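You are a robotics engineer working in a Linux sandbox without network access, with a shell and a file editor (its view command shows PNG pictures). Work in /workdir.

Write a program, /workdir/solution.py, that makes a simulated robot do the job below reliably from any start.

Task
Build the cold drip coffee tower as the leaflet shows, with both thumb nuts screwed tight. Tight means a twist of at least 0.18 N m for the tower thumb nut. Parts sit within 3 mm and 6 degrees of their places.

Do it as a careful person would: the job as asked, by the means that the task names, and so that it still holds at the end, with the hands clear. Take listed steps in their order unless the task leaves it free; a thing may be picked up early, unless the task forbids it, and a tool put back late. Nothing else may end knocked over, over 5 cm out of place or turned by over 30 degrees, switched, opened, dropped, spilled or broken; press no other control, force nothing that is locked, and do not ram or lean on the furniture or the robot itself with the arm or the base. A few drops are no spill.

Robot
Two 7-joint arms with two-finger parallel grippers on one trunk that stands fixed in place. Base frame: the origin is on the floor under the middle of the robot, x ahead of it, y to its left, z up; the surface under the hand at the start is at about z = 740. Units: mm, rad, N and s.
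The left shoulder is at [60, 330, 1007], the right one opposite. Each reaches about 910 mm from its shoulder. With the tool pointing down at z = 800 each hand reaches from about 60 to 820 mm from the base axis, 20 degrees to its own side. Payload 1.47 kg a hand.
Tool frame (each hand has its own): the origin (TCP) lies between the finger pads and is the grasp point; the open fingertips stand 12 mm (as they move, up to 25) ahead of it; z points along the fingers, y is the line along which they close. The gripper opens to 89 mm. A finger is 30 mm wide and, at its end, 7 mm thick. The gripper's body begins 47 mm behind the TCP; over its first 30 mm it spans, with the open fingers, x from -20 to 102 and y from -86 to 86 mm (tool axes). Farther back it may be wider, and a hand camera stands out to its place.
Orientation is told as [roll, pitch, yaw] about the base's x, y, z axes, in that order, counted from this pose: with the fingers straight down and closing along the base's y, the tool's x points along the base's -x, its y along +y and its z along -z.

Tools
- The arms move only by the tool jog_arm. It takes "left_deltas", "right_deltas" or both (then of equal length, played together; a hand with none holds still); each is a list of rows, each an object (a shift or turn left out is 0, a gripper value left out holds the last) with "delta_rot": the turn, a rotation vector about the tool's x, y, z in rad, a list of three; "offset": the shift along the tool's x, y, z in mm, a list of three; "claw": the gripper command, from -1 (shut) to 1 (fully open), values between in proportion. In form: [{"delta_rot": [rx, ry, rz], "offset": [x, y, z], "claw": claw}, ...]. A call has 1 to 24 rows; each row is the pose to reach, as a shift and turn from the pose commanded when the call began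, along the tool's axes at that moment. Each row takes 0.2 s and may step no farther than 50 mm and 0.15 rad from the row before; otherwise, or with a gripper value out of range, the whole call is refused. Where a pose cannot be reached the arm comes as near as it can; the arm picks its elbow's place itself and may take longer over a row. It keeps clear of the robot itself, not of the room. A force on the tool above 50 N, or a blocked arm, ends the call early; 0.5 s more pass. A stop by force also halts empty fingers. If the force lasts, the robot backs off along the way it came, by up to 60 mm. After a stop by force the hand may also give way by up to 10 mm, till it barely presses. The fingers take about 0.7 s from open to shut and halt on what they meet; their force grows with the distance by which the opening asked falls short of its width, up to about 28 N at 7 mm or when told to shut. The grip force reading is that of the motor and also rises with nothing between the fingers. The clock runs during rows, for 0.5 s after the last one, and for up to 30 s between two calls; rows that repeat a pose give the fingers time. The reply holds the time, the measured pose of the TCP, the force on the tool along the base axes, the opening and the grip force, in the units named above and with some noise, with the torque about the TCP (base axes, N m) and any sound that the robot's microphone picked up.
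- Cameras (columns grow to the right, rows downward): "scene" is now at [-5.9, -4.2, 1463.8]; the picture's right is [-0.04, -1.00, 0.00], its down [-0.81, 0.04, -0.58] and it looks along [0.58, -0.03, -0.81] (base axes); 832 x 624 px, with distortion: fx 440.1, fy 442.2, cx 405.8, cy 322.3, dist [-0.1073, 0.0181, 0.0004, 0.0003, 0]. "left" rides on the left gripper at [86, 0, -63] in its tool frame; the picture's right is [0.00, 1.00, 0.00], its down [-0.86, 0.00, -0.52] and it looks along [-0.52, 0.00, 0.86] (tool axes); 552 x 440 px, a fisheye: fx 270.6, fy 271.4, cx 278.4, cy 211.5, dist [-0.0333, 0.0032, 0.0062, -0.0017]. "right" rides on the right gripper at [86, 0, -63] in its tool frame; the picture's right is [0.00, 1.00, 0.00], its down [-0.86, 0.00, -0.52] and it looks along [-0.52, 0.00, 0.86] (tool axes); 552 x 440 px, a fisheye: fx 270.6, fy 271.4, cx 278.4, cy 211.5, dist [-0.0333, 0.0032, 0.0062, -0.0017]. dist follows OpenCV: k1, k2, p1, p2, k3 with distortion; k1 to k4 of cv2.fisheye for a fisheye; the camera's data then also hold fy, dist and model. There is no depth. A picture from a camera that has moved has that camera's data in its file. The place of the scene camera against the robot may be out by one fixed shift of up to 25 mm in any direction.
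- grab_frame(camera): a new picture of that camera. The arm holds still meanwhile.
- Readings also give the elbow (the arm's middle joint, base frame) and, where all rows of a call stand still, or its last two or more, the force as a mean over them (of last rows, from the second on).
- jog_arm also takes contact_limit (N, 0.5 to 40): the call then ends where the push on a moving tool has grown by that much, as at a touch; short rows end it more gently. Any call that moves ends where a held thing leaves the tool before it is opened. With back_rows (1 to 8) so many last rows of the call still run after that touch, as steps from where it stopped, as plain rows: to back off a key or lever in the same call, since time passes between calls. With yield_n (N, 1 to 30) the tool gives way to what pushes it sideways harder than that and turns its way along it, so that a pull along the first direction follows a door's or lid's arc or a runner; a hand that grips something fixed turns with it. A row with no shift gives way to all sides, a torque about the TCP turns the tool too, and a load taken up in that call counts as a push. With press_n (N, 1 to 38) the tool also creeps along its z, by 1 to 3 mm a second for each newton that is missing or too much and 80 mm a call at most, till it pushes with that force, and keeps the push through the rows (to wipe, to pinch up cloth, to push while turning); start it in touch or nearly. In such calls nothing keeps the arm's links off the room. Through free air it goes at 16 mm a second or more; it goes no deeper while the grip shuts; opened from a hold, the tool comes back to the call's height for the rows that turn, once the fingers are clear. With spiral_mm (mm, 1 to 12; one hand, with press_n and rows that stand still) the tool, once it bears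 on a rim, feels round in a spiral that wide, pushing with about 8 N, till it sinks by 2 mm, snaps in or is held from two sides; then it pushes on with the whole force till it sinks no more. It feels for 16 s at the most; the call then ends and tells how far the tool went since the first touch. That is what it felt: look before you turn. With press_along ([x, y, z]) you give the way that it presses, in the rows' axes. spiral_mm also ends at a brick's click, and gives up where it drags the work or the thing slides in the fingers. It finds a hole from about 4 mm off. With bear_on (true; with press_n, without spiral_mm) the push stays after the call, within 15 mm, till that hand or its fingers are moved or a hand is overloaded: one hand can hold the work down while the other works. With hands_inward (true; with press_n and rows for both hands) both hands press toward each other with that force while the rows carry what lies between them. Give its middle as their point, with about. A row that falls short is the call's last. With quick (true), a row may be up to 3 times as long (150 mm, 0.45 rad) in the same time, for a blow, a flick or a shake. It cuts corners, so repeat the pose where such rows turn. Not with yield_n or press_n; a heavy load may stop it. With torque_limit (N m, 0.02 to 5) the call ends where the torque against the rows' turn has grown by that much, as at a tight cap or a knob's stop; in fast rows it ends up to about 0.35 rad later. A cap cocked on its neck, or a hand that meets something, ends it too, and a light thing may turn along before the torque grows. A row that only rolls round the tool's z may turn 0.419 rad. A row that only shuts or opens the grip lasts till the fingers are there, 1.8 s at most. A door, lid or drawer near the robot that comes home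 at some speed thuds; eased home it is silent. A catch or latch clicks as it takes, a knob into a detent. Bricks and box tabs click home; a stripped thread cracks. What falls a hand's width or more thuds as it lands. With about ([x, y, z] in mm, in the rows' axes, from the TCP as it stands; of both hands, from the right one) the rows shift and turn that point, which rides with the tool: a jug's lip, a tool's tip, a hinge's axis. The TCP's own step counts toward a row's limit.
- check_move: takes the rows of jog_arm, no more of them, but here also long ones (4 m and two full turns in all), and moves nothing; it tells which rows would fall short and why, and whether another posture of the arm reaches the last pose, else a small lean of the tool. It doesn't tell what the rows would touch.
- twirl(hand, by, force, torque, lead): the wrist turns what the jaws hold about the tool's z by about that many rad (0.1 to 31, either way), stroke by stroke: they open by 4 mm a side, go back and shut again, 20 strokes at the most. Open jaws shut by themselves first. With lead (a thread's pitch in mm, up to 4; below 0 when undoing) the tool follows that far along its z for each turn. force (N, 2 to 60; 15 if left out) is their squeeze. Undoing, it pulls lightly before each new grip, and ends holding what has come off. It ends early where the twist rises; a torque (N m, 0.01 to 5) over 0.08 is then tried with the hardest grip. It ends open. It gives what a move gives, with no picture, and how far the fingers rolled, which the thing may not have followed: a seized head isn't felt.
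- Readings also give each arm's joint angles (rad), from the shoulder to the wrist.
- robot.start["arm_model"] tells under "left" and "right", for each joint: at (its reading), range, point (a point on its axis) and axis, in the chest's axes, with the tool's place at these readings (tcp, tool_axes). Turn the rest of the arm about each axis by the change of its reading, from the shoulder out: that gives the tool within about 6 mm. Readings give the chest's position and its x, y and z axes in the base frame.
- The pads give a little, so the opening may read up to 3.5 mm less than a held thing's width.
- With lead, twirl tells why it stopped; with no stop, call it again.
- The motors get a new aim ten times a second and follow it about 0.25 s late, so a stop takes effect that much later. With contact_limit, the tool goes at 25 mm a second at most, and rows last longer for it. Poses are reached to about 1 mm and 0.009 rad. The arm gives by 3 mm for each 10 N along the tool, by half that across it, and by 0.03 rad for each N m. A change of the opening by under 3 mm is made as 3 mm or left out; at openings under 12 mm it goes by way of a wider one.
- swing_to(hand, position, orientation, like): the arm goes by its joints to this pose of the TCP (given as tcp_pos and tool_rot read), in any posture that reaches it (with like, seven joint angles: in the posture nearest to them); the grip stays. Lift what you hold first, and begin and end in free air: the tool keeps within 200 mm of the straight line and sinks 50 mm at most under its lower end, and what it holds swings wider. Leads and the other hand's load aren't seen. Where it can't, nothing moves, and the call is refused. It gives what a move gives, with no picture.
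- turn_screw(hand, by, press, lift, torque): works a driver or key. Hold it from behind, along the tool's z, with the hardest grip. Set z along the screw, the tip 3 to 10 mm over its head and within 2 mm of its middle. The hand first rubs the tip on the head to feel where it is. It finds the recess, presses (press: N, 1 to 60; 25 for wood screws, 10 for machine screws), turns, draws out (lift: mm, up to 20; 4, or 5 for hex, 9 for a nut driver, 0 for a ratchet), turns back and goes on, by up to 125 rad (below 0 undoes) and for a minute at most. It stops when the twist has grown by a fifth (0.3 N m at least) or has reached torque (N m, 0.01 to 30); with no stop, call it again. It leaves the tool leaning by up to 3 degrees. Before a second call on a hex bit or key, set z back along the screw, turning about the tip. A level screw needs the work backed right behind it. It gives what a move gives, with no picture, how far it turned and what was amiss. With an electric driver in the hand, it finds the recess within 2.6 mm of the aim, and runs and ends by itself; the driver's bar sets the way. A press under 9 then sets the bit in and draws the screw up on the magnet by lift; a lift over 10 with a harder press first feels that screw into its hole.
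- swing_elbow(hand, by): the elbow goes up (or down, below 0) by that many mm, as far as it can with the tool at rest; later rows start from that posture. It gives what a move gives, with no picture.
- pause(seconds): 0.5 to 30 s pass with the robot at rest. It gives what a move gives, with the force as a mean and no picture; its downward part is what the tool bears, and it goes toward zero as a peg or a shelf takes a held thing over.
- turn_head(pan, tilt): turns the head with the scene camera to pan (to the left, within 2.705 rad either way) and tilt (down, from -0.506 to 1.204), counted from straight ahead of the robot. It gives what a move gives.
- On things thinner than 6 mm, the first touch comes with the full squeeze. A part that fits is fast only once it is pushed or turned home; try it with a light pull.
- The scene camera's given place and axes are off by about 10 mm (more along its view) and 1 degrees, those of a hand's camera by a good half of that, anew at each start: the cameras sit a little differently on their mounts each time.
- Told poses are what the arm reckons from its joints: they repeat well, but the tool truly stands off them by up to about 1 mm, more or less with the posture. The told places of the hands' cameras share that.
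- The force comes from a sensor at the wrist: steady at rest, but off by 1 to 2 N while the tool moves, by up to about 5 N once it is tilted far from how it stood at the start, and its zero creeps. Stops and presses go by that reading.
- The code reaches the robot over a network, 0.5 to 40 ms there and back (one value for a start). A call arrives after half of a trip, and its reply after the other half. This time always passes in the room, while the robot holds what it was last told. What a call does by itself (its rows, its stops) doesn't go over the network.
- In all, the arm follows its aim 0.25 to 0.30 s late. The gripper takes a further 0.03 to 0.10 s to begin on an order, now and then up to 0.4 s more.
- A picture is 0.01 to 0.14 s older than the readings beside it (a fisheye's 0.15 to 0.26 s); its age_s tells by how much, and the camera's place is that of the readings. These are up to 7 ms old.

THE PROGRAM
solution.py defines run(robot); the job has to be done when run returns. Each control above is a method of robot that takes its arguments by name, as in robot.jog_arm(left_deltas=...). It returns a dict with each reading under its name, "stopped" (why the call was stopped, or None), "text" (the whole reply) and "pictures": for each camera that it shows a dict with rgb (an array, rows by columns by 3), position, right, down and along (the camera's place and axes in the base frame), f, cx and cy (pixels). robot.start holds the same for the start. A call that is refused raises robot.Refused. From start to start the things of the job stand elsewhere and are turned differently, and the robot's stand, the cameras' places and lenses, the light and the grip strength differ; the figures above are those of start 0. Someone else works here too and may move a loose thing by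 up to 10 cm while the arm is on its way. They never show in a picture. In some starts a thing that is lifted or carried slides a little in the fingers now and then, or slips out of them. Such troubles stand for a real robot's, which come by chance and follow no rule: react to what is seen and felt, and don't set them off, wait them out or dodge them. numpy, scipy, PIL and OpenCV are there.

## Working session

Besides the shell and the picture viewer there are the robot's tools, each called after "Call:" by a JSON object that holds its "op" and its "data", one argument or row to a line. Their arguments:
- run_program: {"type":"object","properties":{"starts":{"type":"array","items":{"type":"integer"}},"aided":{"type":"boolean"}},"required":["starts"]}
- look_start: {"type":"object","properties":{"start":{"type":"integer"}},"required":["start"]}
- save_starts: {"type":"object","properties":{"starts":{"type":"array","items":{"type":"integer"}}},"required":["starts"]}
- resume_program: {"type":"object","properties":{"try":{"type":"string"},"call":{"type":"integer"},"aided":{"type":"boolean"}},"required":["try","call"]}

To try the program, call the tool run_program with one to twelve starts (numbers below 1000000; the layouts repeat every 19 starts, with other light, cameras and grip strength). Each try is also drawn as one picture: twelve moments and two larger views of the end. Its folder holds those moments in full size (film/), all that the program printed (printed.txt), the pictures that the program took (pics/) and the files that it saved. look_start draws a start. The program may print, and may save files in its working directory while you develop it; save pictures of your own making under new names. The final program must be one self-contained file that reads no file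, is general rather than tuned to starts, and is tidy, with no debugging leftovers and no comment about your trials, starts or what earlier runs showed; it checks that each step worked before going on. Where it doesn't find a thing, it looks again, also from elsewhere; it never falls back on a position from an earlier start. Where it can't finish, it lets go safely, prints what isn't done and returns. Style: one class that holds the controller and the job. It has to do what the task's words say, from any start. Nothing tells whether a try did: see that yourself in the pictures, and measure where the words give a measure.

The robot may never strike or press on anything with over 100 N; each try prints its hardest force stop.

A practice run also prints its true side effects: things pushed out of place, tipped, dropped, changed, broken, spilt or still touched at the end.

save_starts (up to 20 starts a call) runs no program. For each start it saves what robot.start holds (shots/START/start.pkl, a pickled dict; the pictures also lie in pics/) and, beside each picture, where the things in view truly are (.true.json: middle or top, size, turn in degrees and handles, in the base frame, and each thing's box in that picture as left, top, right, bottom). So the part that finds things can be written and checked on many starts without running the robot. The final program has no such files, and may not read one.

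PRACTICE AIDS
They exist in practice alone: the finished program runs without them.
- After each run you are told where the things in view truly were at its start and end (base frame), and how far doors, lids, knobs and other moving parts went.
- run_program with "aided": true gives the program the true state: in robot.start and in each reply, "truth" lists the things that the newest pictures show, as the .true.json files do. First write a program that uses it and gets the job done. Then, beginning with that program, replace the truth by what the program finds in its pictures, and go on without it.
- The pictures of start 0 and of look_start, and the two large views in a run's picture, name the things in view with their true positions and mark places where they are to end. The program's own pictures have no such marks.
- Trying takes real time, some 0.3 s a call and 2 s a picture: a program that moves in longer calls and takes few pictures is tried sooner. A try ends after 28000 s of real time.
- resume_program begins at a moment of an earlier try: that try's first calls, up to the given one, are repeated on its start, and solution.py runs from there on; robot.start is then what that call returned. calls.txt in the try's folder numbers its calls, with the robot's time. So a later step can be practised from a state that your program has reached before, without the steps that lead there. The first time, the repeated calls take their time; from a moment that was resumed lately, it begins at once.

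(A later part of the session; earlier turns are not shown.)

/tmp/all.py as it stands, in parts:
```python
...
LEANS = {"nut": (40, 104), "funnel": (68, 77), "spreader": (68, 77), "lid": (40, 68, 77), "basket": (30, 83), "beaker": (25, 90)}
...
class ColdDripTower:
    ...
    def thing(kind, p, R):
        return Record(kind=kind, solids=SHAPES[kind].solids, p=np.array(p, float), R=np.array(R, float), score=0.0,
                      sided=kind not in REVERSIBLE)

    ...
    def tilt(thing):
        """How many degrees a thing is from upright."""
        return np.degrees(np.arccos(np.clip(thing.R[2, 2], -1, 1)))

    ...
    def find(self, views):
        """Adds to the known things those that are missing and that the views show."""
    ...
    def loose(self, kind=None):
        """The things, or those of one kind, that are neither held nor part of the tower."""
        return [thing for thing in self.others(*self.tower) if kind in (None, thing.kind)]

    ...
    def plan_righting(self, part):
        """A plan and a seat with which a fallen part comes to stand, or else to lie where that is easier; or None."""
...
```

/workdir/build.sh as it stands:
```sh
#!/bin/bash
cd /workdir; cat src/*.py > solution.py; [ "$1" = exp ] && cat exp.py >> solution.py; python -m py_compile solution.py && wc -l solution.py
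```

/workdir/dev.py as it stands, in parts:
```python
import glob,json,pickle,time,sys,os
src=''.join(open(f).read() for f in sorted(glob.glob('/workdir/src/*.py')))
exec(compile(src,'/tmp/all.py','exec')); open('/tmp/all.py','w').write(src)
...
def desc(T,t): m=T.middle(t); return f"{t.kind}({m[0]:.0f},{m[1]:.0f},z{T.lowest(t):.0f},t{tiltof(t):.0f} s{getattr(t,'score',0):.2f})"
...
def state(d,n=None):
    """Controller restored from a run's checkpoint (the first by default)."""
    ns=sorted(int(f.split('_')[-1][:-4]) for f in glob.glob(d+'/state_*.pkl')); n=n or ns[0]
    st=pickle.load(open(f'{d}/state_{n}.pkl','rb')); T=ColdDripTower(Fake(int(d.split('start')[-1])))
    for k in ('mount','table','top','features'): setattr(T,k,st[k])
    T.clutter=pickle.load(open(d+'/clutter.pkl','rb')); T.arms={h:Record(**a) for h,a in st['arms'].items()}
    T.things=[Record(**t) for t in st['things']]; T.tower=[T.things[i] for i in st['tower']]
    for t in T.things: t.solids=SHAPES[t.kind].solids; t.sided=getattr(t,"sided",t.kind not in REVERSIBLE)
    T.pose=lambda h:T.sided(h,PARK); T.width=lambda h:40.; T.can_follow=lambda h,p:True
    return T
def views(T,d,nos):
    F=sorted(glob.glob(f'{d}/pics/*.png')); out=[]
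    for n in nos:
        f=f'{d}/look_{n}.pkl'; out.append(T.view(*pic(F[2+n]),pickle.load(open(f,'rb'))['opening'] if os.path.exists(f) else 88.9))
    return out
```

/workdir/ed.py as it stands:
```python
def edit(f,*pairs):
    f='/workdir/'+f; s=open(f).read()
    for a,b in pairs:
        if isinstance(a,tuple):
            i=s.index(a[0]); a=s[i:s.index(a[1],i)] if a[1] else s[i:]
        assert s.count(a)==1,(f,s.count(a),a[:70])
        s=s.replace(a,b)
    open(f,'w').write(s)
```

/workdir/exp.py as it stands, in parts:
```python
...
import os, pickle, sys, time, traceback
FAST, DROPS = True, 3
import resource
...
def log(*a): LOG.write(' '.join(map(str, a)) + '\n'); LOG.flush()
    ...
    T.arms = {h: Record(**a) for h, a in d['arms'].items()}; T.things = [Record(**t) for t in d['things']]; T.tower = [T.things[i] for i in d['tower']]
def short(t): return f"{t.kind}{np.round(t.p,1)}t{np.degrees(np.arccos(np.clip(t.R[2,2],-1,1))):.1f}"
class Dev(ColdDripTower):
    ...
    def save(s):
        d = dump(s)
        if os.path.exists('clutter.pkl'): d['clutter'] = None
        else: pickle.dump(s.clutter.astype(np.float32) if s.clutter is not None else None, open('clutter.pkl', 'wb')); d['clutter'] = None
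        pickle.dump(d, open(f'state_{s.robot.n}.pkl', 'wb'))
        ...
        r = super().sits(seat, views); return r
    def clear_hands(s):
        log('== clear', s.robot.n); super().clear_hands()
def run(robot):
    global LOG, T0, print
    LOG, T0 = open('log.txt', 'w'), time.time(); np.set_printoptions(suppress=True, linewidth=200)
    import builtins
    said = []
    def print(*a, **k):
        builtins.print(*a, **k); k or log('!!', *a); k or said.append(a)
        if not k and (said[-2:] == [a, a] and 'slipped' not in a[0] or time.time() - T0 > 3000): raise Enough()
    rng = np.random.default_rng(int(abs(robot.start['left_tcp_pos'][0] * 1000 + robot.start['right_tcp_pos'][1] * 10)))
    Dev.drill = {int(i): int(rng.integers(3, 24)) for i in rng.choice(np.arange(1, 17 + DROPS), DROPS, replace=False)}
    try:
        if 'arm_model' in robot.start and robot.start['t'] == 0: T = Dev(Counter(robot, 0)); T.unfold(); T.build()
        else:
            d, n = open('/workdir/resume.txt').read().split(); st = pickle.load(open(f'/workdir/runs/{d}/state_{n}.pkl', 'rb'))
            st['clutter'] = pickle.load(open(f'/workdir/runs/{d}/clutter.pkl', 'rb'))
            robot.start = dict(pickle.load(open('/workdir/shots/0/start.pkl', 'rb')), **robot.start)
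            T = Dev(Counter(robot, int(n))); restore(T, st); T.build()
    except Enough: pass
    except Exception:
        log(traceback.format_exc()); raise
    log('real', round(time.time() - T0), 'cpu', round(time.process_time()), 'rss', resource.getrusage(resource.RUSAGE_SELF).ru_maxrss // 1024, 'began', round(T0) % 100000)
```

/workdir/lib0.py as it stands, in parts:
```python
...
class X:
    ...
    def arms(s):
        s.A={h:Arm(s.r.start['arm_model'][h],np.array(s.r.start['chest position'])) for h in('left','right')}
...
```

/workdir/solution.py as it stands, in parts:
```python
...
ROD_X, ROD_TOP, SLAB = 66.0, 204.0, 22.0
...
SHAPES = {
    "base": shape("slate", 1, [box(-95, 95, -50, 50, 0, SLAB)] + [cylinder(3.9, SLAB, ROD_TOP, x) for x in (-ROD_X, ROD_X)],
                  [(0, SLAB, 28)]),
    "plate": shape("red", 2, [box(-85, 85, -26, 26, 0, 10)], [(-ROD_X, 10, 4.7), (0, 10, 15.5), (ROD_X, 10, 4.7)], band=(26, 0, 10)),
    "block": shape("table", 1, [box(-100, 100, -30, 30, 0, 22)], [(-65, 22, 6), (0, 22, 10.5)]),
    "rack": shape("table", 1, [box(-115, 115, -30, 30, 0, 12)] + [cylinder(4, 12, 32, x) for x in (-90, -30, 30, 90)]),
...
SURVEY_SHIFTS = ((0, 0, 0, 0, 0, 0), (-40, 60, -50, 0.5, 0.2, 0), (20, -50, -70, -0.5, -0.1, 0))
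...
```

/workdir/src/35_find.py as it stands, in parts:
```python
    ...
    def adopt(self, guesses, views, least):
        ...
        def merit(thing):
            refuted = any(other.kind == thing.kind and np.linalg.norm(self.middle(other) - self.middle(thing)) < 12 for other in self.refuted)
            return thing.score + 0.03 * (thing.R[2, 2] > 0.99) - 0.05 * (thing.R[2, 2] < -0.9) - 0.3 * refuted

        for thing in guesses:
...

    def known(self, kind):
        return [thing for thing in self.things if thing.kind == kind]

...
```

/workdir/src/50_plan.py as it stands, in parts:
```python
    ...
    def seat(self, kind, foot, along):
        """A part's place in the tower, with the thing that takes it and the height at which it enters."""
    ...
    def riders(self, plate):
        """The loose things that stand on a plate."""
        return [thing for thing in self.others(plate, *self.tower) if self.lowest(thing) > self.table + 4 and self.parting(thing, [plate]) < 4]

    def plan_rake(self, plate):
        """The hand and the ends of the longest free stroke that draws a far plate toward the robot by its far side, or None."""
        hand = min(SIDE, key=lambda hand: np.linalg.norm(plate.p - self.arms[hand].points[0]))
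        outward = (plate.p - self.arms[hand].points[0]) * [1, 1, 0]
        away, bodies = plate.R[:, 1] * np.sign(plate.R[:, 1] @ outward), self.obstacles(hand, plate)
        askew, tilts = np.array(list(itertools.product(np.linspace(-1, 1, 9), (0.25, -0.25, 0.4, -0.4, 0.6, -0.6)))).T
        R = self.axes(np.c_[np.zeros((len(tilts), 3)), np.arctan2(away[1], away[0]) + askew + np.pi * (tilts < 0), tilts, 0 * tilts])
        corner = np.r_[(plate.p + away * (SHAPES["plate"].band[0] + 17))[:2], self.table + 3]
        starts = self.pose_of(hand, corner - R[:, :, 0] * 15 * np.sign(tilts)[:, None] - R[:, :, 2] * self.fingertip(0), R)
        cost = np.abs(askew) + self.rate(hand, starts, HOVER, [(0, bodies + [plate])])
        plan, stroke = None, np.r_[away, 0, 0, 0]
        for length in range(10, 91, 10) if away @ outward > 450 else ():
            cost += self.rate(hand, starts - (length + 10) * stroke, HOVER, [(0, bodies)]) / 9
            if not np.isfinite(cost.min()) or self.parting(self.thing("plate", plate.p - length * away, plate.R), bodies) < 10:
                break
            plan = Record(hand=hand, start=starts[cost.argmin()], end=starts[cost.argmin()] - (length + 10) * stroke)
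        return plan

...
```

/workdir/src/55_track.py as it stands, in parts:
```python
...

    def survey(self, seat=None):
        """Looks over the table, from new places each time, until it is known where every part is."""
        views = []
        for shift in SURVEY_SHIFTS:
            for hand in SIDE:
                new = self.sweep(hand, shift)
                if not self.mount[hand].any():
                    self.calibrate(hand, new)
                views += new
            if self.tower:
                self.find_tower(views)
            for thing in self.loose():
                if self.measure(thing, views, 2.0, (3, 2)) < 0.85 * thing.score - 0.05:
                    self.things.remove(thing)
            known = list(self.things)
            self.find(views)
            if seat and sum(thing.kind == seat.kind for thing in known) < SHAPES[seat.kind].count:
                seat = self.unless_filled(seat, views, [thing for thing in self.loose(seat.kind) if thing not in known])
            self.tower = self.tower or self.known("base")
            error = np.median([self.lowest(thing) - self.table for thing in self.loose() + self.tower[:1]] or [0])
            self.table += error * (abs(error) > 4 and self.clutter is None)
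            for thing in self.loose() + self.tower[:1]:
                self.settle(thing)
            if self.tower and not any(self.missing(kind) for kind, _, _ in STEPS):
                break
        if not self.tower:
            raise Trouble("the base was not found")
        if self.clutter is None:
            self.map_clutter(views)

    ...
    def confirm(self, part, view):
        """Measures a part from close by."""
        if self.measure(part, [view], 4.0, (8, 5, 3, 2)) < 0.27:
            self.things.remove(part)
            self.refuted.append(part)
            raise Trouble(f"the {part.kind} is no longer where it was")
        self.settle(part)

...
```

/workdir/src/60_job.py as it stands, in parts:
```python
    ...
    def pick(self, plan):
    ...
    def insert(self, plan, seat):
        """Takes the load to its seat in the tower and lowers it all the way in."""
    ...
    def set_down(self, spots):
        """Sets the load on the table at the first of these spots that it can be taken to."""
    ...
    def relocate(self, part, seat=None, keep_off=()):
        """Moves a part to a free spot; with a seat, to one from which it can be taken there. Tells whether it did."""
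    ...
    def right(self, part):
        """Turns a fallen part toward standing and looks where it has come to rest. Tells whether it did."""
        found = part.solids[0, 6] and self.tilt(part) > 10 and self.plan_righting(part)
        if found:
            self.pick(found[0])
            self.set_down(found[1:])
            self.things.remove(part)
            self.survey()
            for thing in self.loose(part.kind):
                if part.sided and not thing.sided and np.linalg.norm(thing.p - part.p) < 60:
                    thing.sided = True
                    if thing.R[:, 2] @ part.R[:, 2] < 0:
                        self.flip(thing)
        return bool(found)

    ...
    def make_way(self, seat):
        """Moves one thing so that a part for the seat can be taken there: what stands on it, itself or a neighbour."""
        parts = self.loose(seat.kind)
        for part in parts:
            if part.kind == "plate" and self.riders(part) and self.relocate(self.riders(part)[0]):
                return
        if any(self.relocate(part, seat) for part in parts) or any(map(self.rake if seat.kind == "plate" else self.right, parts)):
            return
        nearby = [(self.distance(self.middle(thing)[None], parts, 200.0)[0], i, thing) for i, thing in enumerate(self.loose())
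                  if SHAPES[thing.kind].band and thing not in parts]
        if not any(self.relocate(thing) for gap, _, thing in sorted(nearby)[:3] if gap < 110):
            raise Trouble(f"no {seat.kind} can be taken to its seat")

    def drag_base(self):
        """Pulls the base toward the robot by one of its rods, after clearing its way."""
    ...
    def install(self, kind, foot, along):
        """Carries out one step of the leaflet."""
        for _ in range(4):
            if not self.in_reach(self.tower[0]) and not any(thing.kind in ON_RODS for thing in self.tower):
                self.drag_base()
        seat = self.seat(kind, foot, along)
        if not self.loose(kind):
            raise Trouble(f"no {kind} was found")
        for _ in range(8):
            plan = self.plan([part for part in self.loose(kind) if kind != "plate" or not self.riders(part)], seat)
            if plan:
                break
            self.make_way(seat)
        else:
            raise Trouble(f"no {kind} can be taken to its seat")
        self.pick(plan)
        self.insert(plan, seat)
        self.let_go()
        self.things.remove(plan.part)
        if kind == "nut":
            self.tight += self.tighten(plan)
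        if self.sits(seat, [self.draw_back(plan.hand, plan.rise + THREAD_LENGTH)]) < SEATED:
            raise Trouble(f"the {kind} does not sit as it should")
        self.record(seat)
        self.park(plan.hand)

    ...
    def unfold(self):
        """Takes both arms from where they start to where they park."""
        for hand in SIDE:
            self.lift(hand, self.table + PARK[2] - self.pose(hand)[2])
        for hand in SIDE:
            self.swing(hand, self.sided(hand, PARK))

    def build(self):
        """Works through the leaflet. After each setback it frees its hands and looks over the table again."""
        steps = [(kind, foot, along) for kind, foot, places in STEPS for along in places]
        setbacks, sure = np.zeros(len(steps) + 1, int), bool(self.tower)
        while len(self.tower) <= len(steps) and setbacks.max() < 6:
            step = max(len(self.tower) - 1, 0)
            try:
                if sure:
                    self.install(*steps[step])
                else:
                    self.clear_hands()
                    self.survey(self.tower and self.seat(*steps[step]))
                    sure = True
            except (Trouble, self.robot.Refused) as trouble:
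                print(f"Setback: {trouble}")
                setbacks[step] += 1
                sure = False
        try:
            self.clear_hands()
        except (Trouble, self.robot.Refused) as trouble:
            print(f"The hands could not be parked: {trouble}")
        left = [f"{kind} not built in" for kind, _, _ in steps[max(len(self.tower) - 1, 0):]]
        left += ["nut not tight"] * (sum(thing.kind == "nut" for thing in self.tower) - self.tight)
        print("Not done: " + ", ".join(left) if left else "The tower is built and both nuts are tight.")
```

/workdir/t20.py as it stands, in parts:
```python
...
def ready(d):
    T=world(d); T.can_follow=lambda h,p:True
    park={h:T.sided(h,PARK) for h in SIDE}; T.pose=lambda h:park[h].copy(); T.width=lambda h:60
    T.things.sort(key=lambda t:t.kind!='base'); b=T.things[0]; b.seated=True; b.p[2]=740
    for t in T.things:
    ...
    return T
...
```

```bash
cd /workdir; cat > /tmp/e.py <<'E'
import sys; sys.path.insert(0,'/workdir')
from ed import edit
edit('src/60_job.py',
('''                if part.sided and not thing.sided and np.linalg.norm(thing.p - part.p) < 60:
''','''                if part.sided and (not thing.sided or abs(thing.R[2, 2]) < 0.5) and np.linalg.norm(thing.p - part.p) < 90:
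'''),
('for part in parts) or any(map(','for part in filter(self.ready, parts)) or any(map('),
('''[part for part in self.loose(kind) if kind != "plate" or not self.riders(part)]''','list(filter(self.ready, self.loose(kind)))'))
edit('src/50_plan.py',
('''    def plan_rake(self''','''    def ready(self, part):
        """Whether a part may go straight to its seat. Which end of the beaker is open shows only once it stands."""
        return not (part.kind == "plate" and self.riders(part) or part.kind == "beaker" and self.tilt(part) > 10)

    def plan_rake(self'''))
E
python /tmp/e.py; grep -n -E "^== survey|^found" runs/021_start6/log.txt | cut -c1-40 | tail -4; grep -A60 "== survey 629\|== survey 63" runs/021_start6/log.txt | grep pic | sed -n '1p;$p'; grep -m1 ^found runs/021_start8/log.txt | grep -o "beaker[^s]*s...."
cat > t30.py <<'E'
from dev import *
d='runs/021_start6'; ns=sorted(int(f.split('_')[-1][:-4]) for f in glob.glob(d+'/state_*.pkl')); T=state(d,ns[-1]); V=views(T,d,range(172,188))
ph=[n for n in T.loose('nut') if n.p[1]<-500][0]; T.things.remove(ph)
ad=T.adopt
def adopt(g,v,l):
    ad(g,v,l); print([desc(T,t) for t in sorted(g,key=lambda t:-t.score)])
T.adopt=adopt
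T.find(V); print([desc(T,t) for t in T.loose()])
E
export OMP_NUM_THREADS=1; python t30.py
```

```text
879:== survey 590
919:found base[ 580.4 -115.8  740. ]t0.0
931:== survey 632
970:found base[ 580.3 -116.3  740. ]t0.0
   #634 pic left no.169
   #678 pic right no.186
beaker[927.4 648.4 767. ]t90.0s0.47
[]
['nut(470,-553,z747,t3 s0.76)', 'nut(514,-116,z940,t178 s0.58)', 'nut(515,-116,z940,t2 s0.56)', 'nut(472,-554,z740,t94 s0.56)', 'nut(564,56,z739,t91 s0.53)', 'nut(564,56,z739,t90 s0.53)', 'nut(564,56,z740,t90 s0.53)', 'nut(565,56,z739,t91 s0.46)', 'nut(565,56,z739,t92 s0.46)', 'nut(567,56,z742,t11 s0.33)', 'nut(472,-576,z740,t91 s0.20)']
[]
['block(615,-461,z740,t0 s0.57)', 'rack(740,130,z740,t0 s0.50)', 'lid(613,-529,z762,t0 s0.50)', 'nozzle(472,-553,z740,t0 s0.50)', 'flask(502,-280,z740,t0 s0.47)', 'nut(564,56,z739,t91 s0.53)']
```

```bash
cd /workdir; cat > /tmp/e.py <<'E'
import sys; sys.path.insert(0,'/workdir')
from ed import edit
edit('src/35_find.py',
('''            return thing.score + 0.03 * (thing.R[2, 2] > 0.99) - 0.05 * (thing.R[2, 2] < -0.9) - 0.3 * refuted
''','''            far = min(np.linalg.norm((thing.p - arm.points[0])[:2]) for arm in self.arms.values()) > 850
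            return thing.score + 0.03 * (thing.R[2, 2] > 0.99) - 0.05 * (thing.R[2, 2] < -0.9) - 0.1 * far - 0.3 * refuted
'''),
('''    def known(self, kind):''','''    def refute(self, thing):
        """Forgets a thing, and makes it less likely to be taken to be in that place again."""
        self.things.remove(thing)
        self.refuted.append(thing)

    def known(self, kind):'''))
edit('src/55_track.py',
('''            self.things.remove(part)
            self.refuted.append(part)
''','''            self.refute(part)
'''),
('def survey(self, seat=None):','def survey(self, seat=None, first=0):'),
('for shift in SURVEY_SHIFTS:','for shift in np.roll(SURVEY_SHIFTS, -first, 0):'))
edit('src/60_job.py',
('''if gap < 110):
''','''if gap < 110):
            for part in parts:
                self.refute(part)
'''),
('self.survey(self.tower and self.seat(*steps[step]))','self.survey(self.tower and self.seat(*steps[step]), max(setbacks[step] - 1, 0))'))
edit('exp.py',
('FAST, DROPS = True, 3','FAST, DROPS, SCRAMBLE = True, 0, True'),
('def short(t): return f"{t.kind}','def short(t): return f"{t.kind}'),
('''    def clear_hands(s):''','''    def attempt(s, f):
        for _ in range(4):
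            try: return f()
            except (Trouble, s.robot.Refused) as e:
                print(f'Setback: {e}')
                try: s.clear_hands(); s.survey()
                except (Trouble, s.robot.Refused) as e: print(f'Setback2: {e}'); s.clear_hands(); s.survey()
    def scramble(s, kinds):
        s.survey()
        for kind in kinds:
            keep, n = LEANS.get(kind, (90,)), SHAPES[kind].count
            if not s.loose(kind): continue
            last = lambda: s.loose(kind)[-1]
            for lean in (108,) if kind in ('funnel', 'spreader') else (125,) if kind == 'lid' else (101, 165):
                LEANS[kind] = (lean,); log('== SCRAMBLE', kind, lean); s.save()
                def tip():
                    part = last(); found = s.plan_righting(part)
                    if not found: return log('!! cannot scramble')
                    s.pick(found[0]); s.set_down(found[1:]); s.things.remove(part); s.survey()
                if s.loose(kind): s.attempt(tip)
            LEANS[kind] = keep; log('== RIGHT', kind)
            if kind == 'nut':
                other = s.loose('nut')[0]; ready = s.ready; s.ready = lambda p: p is not other
                s.attempt(lambda: s.install('nut', 192, -ROD_X)); s.ready = ready; continue
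            for _ in range(5):
                if not s.loose(kind) or s.tilt(last()) < 5: break
                s.save()
                if not s.attempt(lambda: s.ready(last()) and s.relocate(last()) or s.right(last())): log('!! cannot right'); break
            log('== DONE', s.loose(kind) and short(last()))
    def clear_hands(s):'''),
('T.unfold(); T.build()','T.unfold(); T.scramble(MIX[int(rng.integers(99)) % len(MIX)]) if SCRAMBLE else T.build()'),
('def run(robot):','MIX = [("funnel", "beaker", "nut"), ("lid", "basket", "nut"), ("spreader", "cup", "nozzle"), ("lid", "flask", "funnel"), ("spreader", "beaker", "nut")]\ndef run(robot):'))
E
python /tmp/e.py; ./build.sh exp; python -c "import ast;ast.parse(open('/workdir/solution.py').read())"
```

```text
1958 solution.py
```

Call:
{"op": "run_program", "data": {
  "starts": [0,2,3,5,7,9,11,12],
  "aided": true
}}

```text
start 0: the program ran to its end; ended at 1379 s after 594 calls; force stops 0; side effects: none; picture: runs/022_start0/film.png
truly, at the start (base frame, mm): drip tower base middle [509.0, -47.0, 842.0], turned -96.0 degrees; coffee beaker middle [523.0, 457.0, 767.0], turned 58.0 degrees; beaker funnel middle [371.0, 109.0, 747.0], turned 177.0 degrees; amber filter cup middle [351.0, -115.0, 761.0], turned -4.0 degrees; mesh basket middle [400.0, -218.0, 758.0], turned 19.0 degrees; spreader lid middle [419.0, -505.0, 748.0], turned 18.0 degrees; brass drip nozzle middle [564.0, -383.0, 756.0], turned -107.0 degrees; blue water flask middle [398.0, -326.0, 771.0], turned 105.0 degrees; wooden flask lid middle [482.0, -361.0, 775.0], turned -90.0 degrees; tower post middle [443.0, 124.0, 777.0], turned -5.0 degrees; tower post middle [307.0, 191.0, 777.0], turned -175.0 degrees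; tower post middle [692.0, 254.0, 777.0], turned 36.0 degrees; tower post middle [432.0, 235.0, 787.0], turned 7.0 degrees; tower plate middle [437.0, 270.0, 745.0], turned -94.0 degrees; tower plate middle [658.0, -241.0, 745.0], turned -81.0 degrees; tower thumb nut middle [661.0, 111.0, 747.0], turned -5.0 degrees
truly, at the end (base frame, mm): drip tower base middle [509.0, -47.0, 842.0], turned -96.0 degrees; beaker funnel middle [371.0, 109.0, 747.0], turned 177.0 degrees; amber filter cup middle [339.0, -82.0, 761.0], turned -136.0 degrees; mesh basket middle [400.0, -218.0, 758.0], turned 19.0 degrees; spreader lid middle [343.0, -445.0, 748.0], turned -58.0 degrees; brass drip nozzle middle [653.0, -144.0, 754.0], turned 109.0 degrees; blue water flask middle [398.0, -326.0, 771.0], turned 105.0 degrees; wooden flask lid middle [482.0, -361.0, 775.0], turned -90.0 degrees; tower post middle [443.0, 124.0, 777.0], turned -5.0 degrees; tower post middle [307.0, 191.0, 777.0], turned -175.0 degrees; tower post middle [692.0, 254.0, 777.0], turned 36.0 degrees; tower post middle [432.0, 235.0, 787.0], turned 7.0 degrees; tower plate middle [437.0, 270.0, 745.0], turned -94.0 degrees; tower plate middle [658.0, -241.0, 745.0], turned -81.0 degrees; tower thumb nut middle [661.0, 111.0, 747.0], turned -5.0 degrees; tower thumb nut middle [370.0, 264.0, 747.0], turned 94.0 degrees
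Setback: the nozzle is no longer where it was
Setback: the nozzle is no longer where it was

start 2: the program crashed; ended at 919 s after 448 calls; force stops 0; side effects: none; picture: runs/022_start2/film.png
truly, at the start (base frame, mm): drip tower base middle [592.0, -201.0, 842.0], turned 15.0 degrees; coffee beaker middle [533.0, 249.0, 767.0], turned 127.0 degrees; beaker funnel middle [463.0, 82.0, 747.0], turned -123.0 degrees; amber filter cup middle [433.0, -154.0, 761.0], turned -27.0 degrees; mesh basket middle [383.0, -632.0, 758.0], turned -53.0 degrees; spreader lid middle [372.0, -389.0, 748.0], turned 63.0 degrees; brass drip nozzle middle [546.0, -578.0, 756.0], turned -150.0 degrees; blue water flask middle [692.0, -444.0, 771.0], turned 156.0 degrees; wooden flask lid middle [531.0, -465.0, 775.0], turned -71.0 degrees; tower post middle [716.0, 34.0, 777.0], turned 160.0 degrees; tower post middle [711.0, 160.0, 777.0], turned 33.0 degrees; tower post middle [545.0, 77.0, 787.0], turned 71.0 degrees; tower post middle [473.0, 148.0, 777.0], turned -166.0 degrees; tower plate middle [556.0, 92.0, 745.0], turned -88.0 degrees; tower plate middle [653.0, -443.0, 745.0], turned -105.0 degrees; tower thumb nut middle [406.0, 320.0, 747.0], turned -100.0 degrees
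truly, at the end (base frame, mm): 

  File "solution.py", line 1911, in attempt
    try: s.clear_hands(); s.survey()
                          ~~~~~~~~^^
  File "solution.py", line 1880, in survey
    super().survey(*a)
    ~~~~~~~~~~~~~~^^^^
  File "solution.py", line 1355, in survey
    new = self.sweep(hand, shift)
  File "solution.py", line 1344, in sweep
    self.go(hand, path)
    ~~~~~~~^^^^^^^^^^^^
  File "solution.py", line 1013, in go
    raise Trouble(f"the {hand} arm fell short of a pose")
<run_path>.Trouble: the left arm fell short of a pose

During handling of the above exception, another exception occurred:

Traceback (most recent call last):
  File "solution.py", line 1949, in run
    if 'arm_model' in robot.start and robot.start['t'] == 0: T = Dev(Counter(robot, 0)); T.unfold(); T.scramble(MIX[int(rng.integers(99)) % len(MIX)]) if SCRAMBLE else T.build()
                                                                                                     ~~~~~~~~~~^^^^^^^^^^^^^^^^^^^^^^^^^^^^^^^^^^^^^^^
  File "solution.py", line 1925, in scramble
    if s.loose(kind): s.attempt(tip)
                      ~~~~~~~~~^^^^^
  File "solution.py", line 1912, in attempt
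    except (Trouble, s.robot.Refused) as e: print(f'Setback2: {e}'); s.clear_hands(); s.survey()
                                                                     ~~~~~~~~~~~~~^^
  File "solution.py", line 1936, in clear_hands
    log('== clear', s.robot.n); super().clear_hands()
                                ~~~~~~~~~~~~~~~~~~~^^
  File "solution.py", line 1782, in clear_hands
    self.park(hand)
    ~~~~~~~~~^^^^^^
  File "solution.py", line 1058, in park
    self.swing(hand, park)
    ~~~~~~~~~~^^^^^^^^^^^^
  File "solution.py", line 1052, in swing
    self.note(self.robot.swing_to(hand=hand, position=pose[:3].tolist(), orientation=angles.tolist(), like=joints.tolist()))
              ~~~~~~~~~~~~~~~~~~~^^^^^^^^^^^^^^^^^^^^^^^^^^^^^^^^^^^^^^^^^^^^^^^^^^^^^^^^^^^^^^^^^^^^^^^^^^^^^^^^^^^^^^^^^^
  File "solution.py", line 1839, in call
    r = f(**kw); s.last = r
Refused: it found no way there; nothing moved

start 3: the program ran to its end; ended at 1046 s after 494 calls; force stops 0; side effects: none; picture: runs/022_start3/film.png
truly, at the start (base frame, mm): drip tower base middle [749.0, 30.0, 842.0], turned 0.0 degrees; coffee beaker middle [428.0, 259.0, 767.0], turned 5.0 degrees; beaker funnel middle [394.0, 371.0, 747.0], turned 0.0 degrees; amber filter cup middle [404.0, -80.0, 761.0], turned -9.0 degrees; mesh basket middle [385.0, -388.0, 758.0], turned 167.0 degrees; spreader lid middle [504.0, -511.0, 748.0], turned 78.0 degrees; brass drip nozzle middle [463.0, 5.0, 756.0], turned 15.0 degrees; blue water flask middle [614.0, -245.0, 771.0], turned 94.0 degrees; wooden flask lid middle [527.0, -401.0, 775.0], turned -80.0 degrees; tower post middle [549.0, 396.0, 777.0], turned -97.0 degrees; tower post middle [525.0, 86.0, 777.0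], turned -54.0 degrees; tower post middle [583.0, 143.0, 777.0], turned -24.0 degrees; tower post middle [368.0, 167.0, 777.0], turned -85.0 degrees; tower plate middle [529.0, 193.0, 745.0], turned -90.0 degrees; tower plate middle [590.0, -126.0, 745.0], turned -167.0 degrees; tower thumb nut middle [366.0, 88.0, 747.0], turned 170.0 degrees
truly, at the end (base frame, mm): drip tower base middle [560.0, -2.0, 842.0], turned 10.0 degrees; coffee beaker middle [419.0, 225.0, 767.0], turned -79.0 degrees; beaker funnel middle [394.0, 371.0, 747.0], turned 0.0 degrees; amber filter cup middle [404.0, -80.0, 761.0], turned -9.0 degrees; mesh basket middle [385.0, -388.0, 758.0], turned 167.0 degrees; spreader lid middle [403.0, -255.0, 748.0], turned -69.0 degrees; brass drip nozzle middle [401.0, 0.0, 756.0], turned 14.0 degrees; blue water flask middle [614.0, -245.0, 771.0], turned 94.0 degrees; wooden flask lid middle [527.0, -401.0, 775.0], turned -80.0 degrees; tower post middle [549.0, 396.0, 777.0], turned -97.0 degrees; tower post middle [525.0, 86.0, 777.0], turned -54.0 degrees; tower post middle [583.0, 143.0, 777.0], turned -24.0 degrees; tower post middle [368.0, 167.0, 777.0], turned -85.0 degrees; tower plate middle [529.0, 193.0, 745.0], turned -90.0 degrees; tower plate middle [590.0, -126.0, 745.0], turned -167.0 degrees; tower thumb nut middle [495.0, -13.0, 946.0], turned 169.0 degrees
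Setback: the fingers missed the spreader
nut

start 5: the program ran to its end; ended at 1032 s after 496 calls; force stops 0; side effects: none; picture: runs/022_start5/film.png
truly, at the start (base frame, mm): drip tower base middle [685.0, 16.0, 842.0], turned -128.0 degrees; coffee beaker middle [558.0, 214.0, 767.0], turned 50.0 degrees; beaker funnel middle [537.0, 67.0, 747.0], turned -86.0 degrees; amber filter cup middle [484.0, -471.0, 761.0], turned 83.0 degrees; mesh basket middle [459.0, -180.0, 758.0], turned -176.0 degrees; spreader lid middle [465.0, -345.0, 748.0], turned 81.0 degrees; brass drip nozzle middle [507.0, -22.0, 756.0], turned 128.0 degrees; blue water flask middle [672.0, -272.0, 781.0], turned -168.0 degrees; wooden flask lid middle [555.0, -332.0, 775.0], turned -89.0 degrees; tower post middle [395.0, 318.0, 777.0], turned 164.0 degrees; tower post middle [754.0, 190.0, 777.0], turned 16.0 degrees; tower post middle [649.0, 201.0, 750.0], turned 93.0 degrees; tower post middle [532.0, 479.0, 787.0], turned 144.0 degrees; tower plate middle [520.0, 459.0, 745.0], turned 79.0 degrees; tower plate middle [675.0, -343.0, 745.0], turned -88.0 degrees; tower thumb nut middle [483.0, 235.0, 747.0], turned 84.0 degrees
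truly, at the end (base frame, mm): 
nut Setback: the fingers missed the funnel
nut Setback: the basket is no longer where it was
nut Setback: the fingers missed the basket
nut

start 7: the program ran to its end; ended at 603 s after 283 calls; force stops 0; side effects: none; picture: runs/022_start7/film.png
truly, at the start (base frame, mm): drip tower base middle [458.0, 27.0, 842.0], turned -98.0 degrees; coffee beaker middle [305.0, 355.0, 767.0], turned 129.0 degrees; beaker funnel middle [327.0, 265.0, 747.0], turned -20.0 degrees; amber filter cup middle [298.0, 68.0, 761.0], turned -49.0 degrees; mesh basket middle [308.0, -156.0, 758.0], turned -65.0 degrees; spreader lid middle [286.0, -401.0, 748.0], turned -119.0 degrees; brass drip nozzle middle [327.0, -8.0, 756.0], turned 93.0 degrees; blue water flask middle [292.0, -272.0, 771.0], turned -153.0 degrees; wooden flask lid middle [418.0, -361.0, 775.0], turned -95.0 degrees; tower post middle [569.0, 408.0, 777.0], turned 149.0 degrees; tower post middle [489.0, 328.0, 777.0], turned -177.0 degrees; tower post middle [499.0, 270.0, 777.0], turned -153.0 degrees; tower post middle [325.0, 454.0, 777.0], turned -99.0 degrees; tower plate middle [415.0, 255.0, 745.0], turned -97.0 degrees; tower plate middle [676.0, 94.0, 745.0], turned 0.0 degrees; tower thumb nut middle [641.0, 302.0, 747.0], turned -89.0 degrees
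truly, at the end (base frame, mm): drip tower base middle [457.0, 26.0, 842.0], turned -99.0 degrees; coffee beaker middle [658.0, 183.0, 767.0], turned 93.0 degrees; beaker funnel middle [327.0, 265.0, 747.0], turned -20.0 degrees; amber filter cup middle [298.0, 68.0, 761.0], turned -49.0 degrees; mesh basket middle [308.0, -156.0, 758.0], turned -65.0 degrees; spreader lid middle [286.0, -401.0, 748.0], turned -119.0 degrees; brass drip nozzle middle [327.0, -8.0, 756.0], turned 93.0 degrees; blue water flask middle [292.0, -272.0, 771.0], turned -153.0 degrees; wooden flask lid middle [418.0, -361.0, 775.0], turned -95.0 degrees; tower post middle [569.0, 408.0, 777.0], turned 149.0 degrees; tower post middle [489.0, 328.0, 777.0], turned -177.0 degrees; tower post middle [499.0, 270.0, 777.0], turned -153.0 degrees; tower post middle [325.0, 454.0, 777.0], turned -99.0 degrees; tower plate middle [415.0, 255.0, 745.0], turned -97.0 degrees; tower plate middle [676.0, 94.0, 745.0], turned 0.0 degrees; tower thumb nut middle [641.0, 302.0, 747.0], turned -89.0 degrees
nut

start 9: the program crashed; ended at 403 s after 182 calls; force stops 0; side effects: none; picture: runs/022_start9/film.png
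truly, at the start (base frame, mm): drip tower base middle [439.0, -158.0, 842.0], turned 34.0 degrees; coffee beaker middle [571.0, 357.0, 767.0], turned -81.0 degrees; beaker funnel middle [450.0, 323.0, 747.0], turned 95.0 degrees; amber filter cup middle [641.0, -117.0, 761.0], turned -33.0 degrees; mesh basket middle [599.0, -491.0, 758.0], turned 79.0 degrees; spreader lid middle [351.0, -536.0, 748.0], turned 162.0 degrees; brass drip nozzle middle [617.0, -6.0, 756.0], turned -135.0 degrees; blue water flask middle [345.0, -325.0, 771.0], turned 171.0 degrees; wooden flask lid middle [490.0, -438.0, 775.0], turned -90.0 degrees; tower post middle [456.0, 24.0, 777.0], turned -149.0 degrees; tower post middle [639.0, 179.0, 777.0], turned 6.0 degrees; tower post middle [611.0, 49.0, 777.0], turned -40.0 degrees; tower post middle [443.0, 142.0, 760.0], turned -54.0 degrees; tower plate middle [468.0, 163.0, 745.0], turned -99.0 degrees; tower plate middle [591.0, -323.0, 745.0], turned 91.0 degrees; tower thumb nut middle [659.0, 251.0, 747.0], turned -37.0 degrees
truly, at the end (base frame, mm): drip tower base middle [439.0, -158.0, 842.0], turned 34.0 degrees; coffee beaker middle [571.0, 357.0, 767.0], turned -81.0 degrees; beaker funnel middle [450.0, 323.0, 747.0], turned 95.0 degrees; amber filter cup middle [641.0, -117.0, 761.0], turned -33.0 degrees; mesh basket middle [599.0, -491.0, 758.0], turned 79.0 degrees; spreader lid middle [351.0, -536.0, 748.0], turned 162.0 degrees; brass drip nozzle middle [617.0, -6.0, 756.0], turned -135.0 degrees; blue water flask middle [373.0, -22.0, 767.0], turned -1.0 degrees; wooden flask lid middle [490.0, -438.0, 775.0], turned -90.0 degrees; tower post middle [456.0, 24.0, 777.0], turned -149.0 degrees; tower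 post middle [639.0, 179.0, 777.0], turned 6.0 degrees; tower post middle [611.0, 49.0, 777.0], turned -40.0 degrees; tower post middle [443.0, 142.0, 760.0], turned -54.0 degrees; tower plate middle [468.0, 163.0, 745.0], turned -99.0 degrees; tower plate middle [591.0, -323.0, 745.0], turned 91.0 degrees; tower thumb nut middle [659.0, 251.0, 747.0], turned -37.0 degrees
, self.leaning(part, spots, self.tilt(part))))
    ~~~~~~~~~~~~~^^^^^^^^^^^^^^^^^^^^^^^^^^^^^^^^^^^^^^^^^^^^^^^^^^^^^^^^^^^^^^^^^^^^
  File "solution.py", line 1648, in set_down
    self.park(hand)
    ~~~~~~~~~^^^^^^
  File "solution.py", line 1058, in park
    self.swing(hand, park)
    ~~~~~~~~~~^^^^^^^^^^^^
  File "solution.py", line 1052, in swing
    self.note(self.robot.swing_to(hand=hand, position=pose[:3].tolist(), orientation=angles.tolist(), like=joints.tolist()))
              ~~~~~~~~~~~~~~~~~~~^^^^^^^^^^^^^^^^^^^^^^^^^^^^^^^^^^^^^^^^^^^^^^^^^^^^^^^^^^^^^^^^^^^^^^^^^^^^^^^^^^^^^^^^^^
  File "solution.py", line 1839, in call
    r = f(**kw); s.last = r
           ~~~~~~~~~~~~^^
Refused: it found no way there; nothing moved

During handling of the above exception, another exception occurred:

Traceback (most recent call last):
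  File "solution.py", line 1949, in run
    if 'arm_model' in robot.start and robot.start['t'] == 0: T = Dev(Counter(robot, 0)); T.unfold(); T.scramble(MIX[int(rng.integers(99)) % len(MIX)]) if SCRAMBLE else T.build()
                                                                                                     ~~~~~~~~~~^^^^^^^^^^^^^^^^^^^^^^^^^^^^^^^^^^^^^^^
  File "solution.py", line 1933, in scramble
    if not s.attempt(lambda: s.ready(last()) and s.relocate(last()) or s.right(last())): log('!! cannot right'); break
           ~~~~~~~~~^^^^^^^^^^^^^^^^^^^^^^^^^^^^^^^^^^^^^^^^^^^^^^^^^^^^^^^^^^^^^^^^^^^
  File "solution.py", line 1912, in attempt
    except (Trouble, s.robot.Refused) as e: print(f'Setback2: {e}'); s.clear_hands(); s.survey()
                                                                                      ~~~~~~~~^^
  File "solution.py", line 1880, in survey
    super().survey(*a)
    ~~~~~~~~~~~~~~^^^^
  File "solution.py", line 1355, in survey
    new = self.sweep(hand, shift)
  File "solution.py", line 1344, in sweep
    self.go(hand, path)
    ~~~~~~~^^^^^^^^^^^^
  File "solution.py", line 1013, in go
    raise Trouble(f"the {hand} arm fell short of a pose")
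<run_path>.Trouble: the left arm fell short of a pose

start 11: the program ran to its end; ended at 191 s after 88 calls; force stops 0; side effects: none; picture: runs/022_start11/film.png
truly, at the start (base frame, mm): drip tower base middle [482.0, 121.0, 842.0], turned 14.0 degrees; coffee beaker middle [316.0, 181.0, 767.0], turned -72.0 degrees; beaker funnel middle [472.0, 464.0, 747.0], turned -70.0 degrees; amber filter cup middle [472.0, -18.0, 761.0], turned 4.0 degrees; mesh basket middle [335.0, -414.0, 758.0], turned -170.0 degrees; spreader lid middle [333.0, -282.0, 748.0], turned -116.0 degrees; brass drip nozzle middle [347.0, -218.0, 754.0], turned 24.0 degrees; blue water flask middle [365.0, -17.0, 771.0], turned 131.0 degrees; wooden flask lid middle [460.0, -237.0, 775.0], turned -103.0 degrees; tower post middle [341.0, 406.0, 777.0], turned -120.0 degrees; tower post middle [624.0, 373.0, 750.0], turned -86.0 degrees; tower post middle [528.0, 267.0, 789.0], turned 114.0 degrees; tower post middle [336.0, 102.0, 777.0], turned -112.0 degrees; tower plate middle [375.0, 287.0, 745.0], turned -15.0 degrees; tower plate middle [580.0, -295.0, 745.0], turned -93.0 degrees; tower thumb nut middle [654.0, 321.0, 747.0], turned -171.0 degrees
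truly, at the end (base frame, mm): drip tower base middle [482.0, 121.0, 842.0], turned 14.0 degrees; coffee beaker middle [316.0, 181.0, 767.0], turned -72.0 degrees; beaker funnel middle [472.0, 464.0, 747.0], turned -70.0 degrees; amber filter cup middle [472.0, -18.0, 761.0], turned 4.0 degrees; mesh basket middle [335.0, -414.0, 758.0], turned -170.0 degrees; spreader lid middle [333.0, -282.0, 748.0], turned -116.0 degrees; brass drip nozzle middle [347.0, -218.0, 754.0], turned 24.0 degrees; blue water flask middle [365.0, -17.0, 771.0], turned 131.0 degrees; wooden flask lid middle [460.0, -237.0, 775.0], turned -103.0 degrees; tower post middle [341.0, 406.0, 777.0], turned -120.0 degrees; tower post middle [624.0, 373.0, 750.0], turned -86.0 degrees; tower post middle [528.0, 267.0, 789.0], turned 114.0 degrees; tower post middle [336.0, 102.0, 777.0], turned -112.0 degrees; tower plate middle [375.0, 287.0, 745.0], turned -15.0 degrees; tower plate middle [580.0, -295.0, 745.0], turned -93.0 degrees; tower thumb nut middle [654.0, 321.0, 747.0], turned -171.0 degrees
Setback: the spreader is no longer where it was
Setback: the spreader is no longer where it was

start 12: the program ran to its end; ended at 517 s after 248 calls; force stops 0; side effects: none; picture: runs/022_start12/film.png
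truly, at the start (base frame, mm): drip tower base middle [622.0, 54.0, 842.0], turned -86.0 degrees; coffee beaker middle [470.0, 55.0, 767.0], turned 173.0 degrees; beaker funnel middle [399.0, 148.0, 747.0], turned -66.0 degrees; amber filter cup middle [505.0, -60.0, 761.0], turned -39.0 degrees; mesh basket middle [434.0, -384.0, 758.0], turned 96.0 degrees; spreader lid middle [374.0, -261.0, 748.0], turned -16.0 degrees; brass drip nozzle middle [376.0, 0.0, 756.0], turned -16.0 degrees; blue water flask middle [719.0, -311.0, 771.0], turned -100.0 degrees; wooden flask lid middle [538.0, -286.0, 775.0], turned -62.0 degrees; tower post middle [540.0, 439.0, 777.0], turned 117.0 degrees; tower post middle [490.0, 297.0, 777.0], turned 158.0 degrees; tower post middle [719.0, 218.0, 777.0], turned -107.0 degrees; tower post middle [474.0, 157.0, 777.0], turned -179.0 degrees; tower plate middle [544.0, 257.0, 745.0], turned -97.0 degrees; tower plate middle [678.0, -159.0, 745.0], turned -86.0 degrees; tower thumb nut middle [742.0, 393.0, 747.0], turned -26.0 degrees
truly, at the end (base frame, mm): drip tower base middle [622.0, 53.0, 842.0], turned -86.0 degrees; coffee beaker middle [470.0, 55.0, 767.0], turned 173.0 degrees; beaker funnel middle [399.0, 148.0, 747.0], turned -66.0 degrees; amber filter cup middle [505.0, -60.0, 761.0], turned -39.0 degrees; mesh basket middle [398.0, -80.0, 758.0], turned -39.0 degrees; spreader lid middle [374.0, -261.0, 748.0], turned -16.0 degrees; brass drip nozzle middle [376.0, 0.0, 756.0], turned -16.0 degrees; blue water flask middle [719.0, -311.0, 771.0], turned -100.0 degrees; wooden flask lid middle [538.0, -286.0, 775.0], turned -62.0 degrees; tower post middle [540.0, 439.0, 777.0], turned 117.0 degrees; tower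 post middle [490.0, 297.0, 777.0], turned 158.0 degrees; tower post middle [719.0, 218.0, 777.0], turned -107.0 degrees; tower post middle [474.0, 157.0, 777.0], turned -179.0 degrees; tower plate middle [544.0, 257.0, 745.0], turned -97.0 degrees; tower plate middle [678.0, -159.0, 745.0], turned -86.0 degrees; tower thumb nut middle [627.0, -12.0, 946.0], turned -19.0 degrees
nut
```

```bash
cd /workdir; cat > sc.py <<'E'
import sys,glob,re,numpy as np
for d in sorted(glob.glob(f'runs/{sys.argv[1]}_*'+(('start'+sys.argv[2]) if len(sys.argv)>2 else ''))):
    L=open(d+'/log.txt').read().split('\n'); print('#####',d[9:],L[-2][:20]); kind=None; out=''
    for i,l in enumerate(L):
        if l.startswith('== SCRAMBLE'): kind=l.split()[2]; out+=f"\n S {kind} {l.split()[3]}:"
        elif l.startswith('== RIGHT'): out+='\n   R:'
        elif l.startswith('pick'):
            a=[np.array(x.split(),float) for x in re.findall(r'\[(.*?)\]',l)]; out+=f" [{l.split()[1][0]} t{re.search(r'\]t(\d+)',l)[1]} th{re.search(r'tilt (\S+)',l)[1]} {np.degrees(a[2][4]):.0f}>{np.degrees(a[3][4]):.0f}]"
        elif l.startswith('!!'): out+=' !'+l[3:].replace('Setback: ','')[:34]
        elif l.startswith('found') and kind:
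            f=re.findall(kind+r'\[.*?\]t([\d.]+)s([\d.]+)',l); t=re.findall(kind+r'\[.*?\]t(\d+)',L[i-1])
            out+=f" (saw {f[-1][0] if f else None} s{f[-1][1] if f else ''} true {'/'.join(t) or 0})"
    print(out[1:])
E
python sc.py 022
```

```text
##### start0 real 2619 cpu 1187 r
 S spreader 108: [r t0 th40 40>-68] (saw 0.0 s0.47 true 0)
   R:
 S cup 101: [r t0 th40 40>-61] (saw 0.0 s0.42 true 0)
 S cup 165: !cannot scramble
   R:
 S nozzle 101: [r t0 th60 -60>41] (saw 42.5 s0.40 true 41/41/41/42)
 S nozzle 165: !cannot scramble
   R: [l t42 th12 -28>12] !the nozzle is no longer where it w (saw 43.0 s0.44 true 42) [l t43 th12 -28>12] !the nozzle is no longer where it w
##### start11 real 396 cpu 87 rss 
 S spreader 108: [l t0 th40 40>-68] !the spreader is no longer where it (saw 0.0 s0.68 true 0) [l t0 th40 40>-68] !the spreader is no longer where it
##### start12 real 831 cpu 162 rss
 S lid 125: !cannot scramble
   R:
 S basket 101: [r t0 th40 40>-61] (saw 84.1 s0.39 true 84)
 S basket 165: [r t84 th150 -66>15] (saw 180.0 s0.47 true 180)
   R: [l t180 th120 -60>37] (saw 83.5 s0.41 true 84) [r t83 th-45 38>-45]
 S nut 101: !cannot scramble
 S nut 165: !cannot scramble
   R: [l t0 th0 -0>-0]
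##### start2 
 S funnel 108: [l t0 th40 40>-68] !the funnel slipped out of the fing (saw 0.0 s0.61 true 0) [l t0 th40 40>-68] (saw 180.0 s0.56 true 180)
   R: [r t180 th180 -0>-0] (saw 180.0 s0.58 true 0) [r t180 th180 -0>-0] (saw 180.0 s0.54 true 180) [r t180 th180 0>-0] (saw 180.0 s0.50 true 180) [r t180 th180 0>-0] (saw 180.0 s0.50 true 180) [r t180 th180 -0>-0] (saw 180.0 s0.54 true 0)
 S beaker 101: [l t0 th60 -60>41] !it found no way there; nothing mov !Setback2: the left arm fell short 
##### start3 real 1385 cpu 330 rs
 S spreader 108: [r t0 th40 40>-68] !the fingers missed the spreader (saw 0.0 s0.73 true 0) [r t0 th40 40>-68] (saw 0.0 s0.63 true 0)
   R:
 S beaker 101: [l t0 th40 40>-61] (saw 90.0 s0.39 true 90)
 S beaker 165: [l t90 th110 20>-55] (saw 180.0 s0.50 true 180)
   R: [l t180 th120 -60>30] (saw 90.0 s0.46 true 90) [l t90 th40 -50>15] (saw 0.0 s0.43 true 0)
 S nut 101: !cannot scramble
 S nut 165: !cannot scramble
   R: [l t0 th0 0>-0] (saw 0.0 s0.68 true 0) [l t0 th0 0>0]
##### start5 real 1345 cpu 312 rs
 S lid 125: !cannot scramble
   R:
 S basket 101: [r t0 th60 -60>41] (saw 83.8 s0.46 true 84)
 S basket 165: [l t83 th110 26>-56] (saw 0.0 s0.44 true 180)
   R:
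 S nut 101: !cannot scramble
 S nut 165: !cannot scramble
   R: [l t0 th0 -0>-0] [l t0 th0 0>-0] !the fingers missed the funnel (saw 0.0 s0.72 true 0) [l t0 th0 -0>-0] !the basket is no longer where it w (saw 0.0 s0.72 true 0) [l t0 th0 0>-0] [l t0 th0 -0>-0] !the fingers missed the basket (saw 0.0 s0.72 true 0) [l t0 th0 0>-0] [l t0 th0 0>-0] [l t0 th0 -0>-0] (saw 0.0 s0.72 true 0) (saw 0.0 s0.72 true 0) [l t0 th0 0>-0]
##### start7 real 957 cpu 200 rss
 S spreader 108: !cannot scramble
   R:
 S beaker 101: [l t0 th40 40>-61] (saw 90.0 s0.39 true 90)
 S beaker 165: [l t90 th110 20>-55] (saw 180.0 s0.46 true 180)
   R: [l t180 th120 -60>30] (saw 90.0 s0.38 true 90) [l t90 th60 -30>35] (saw 0.0 s0.41 true 0)
 S nut 101: !cannot scramble
 S nut 165: !cannot scramble
   R: [r t0 th0 -0>-0]
##### start9 
 S lid 125: !cannot scramble
   R:
 S flask 101: [l t0 th60 -60>41] (saw 90.0 s0.45 true 90)
 S flask 165: [l t90 th100 10>-66] (saw 180.0 s0.50 true 0)
   R: [l t180 th120 -60>30] !there is no place to set the flask !Setback2: it found no way there; n
```

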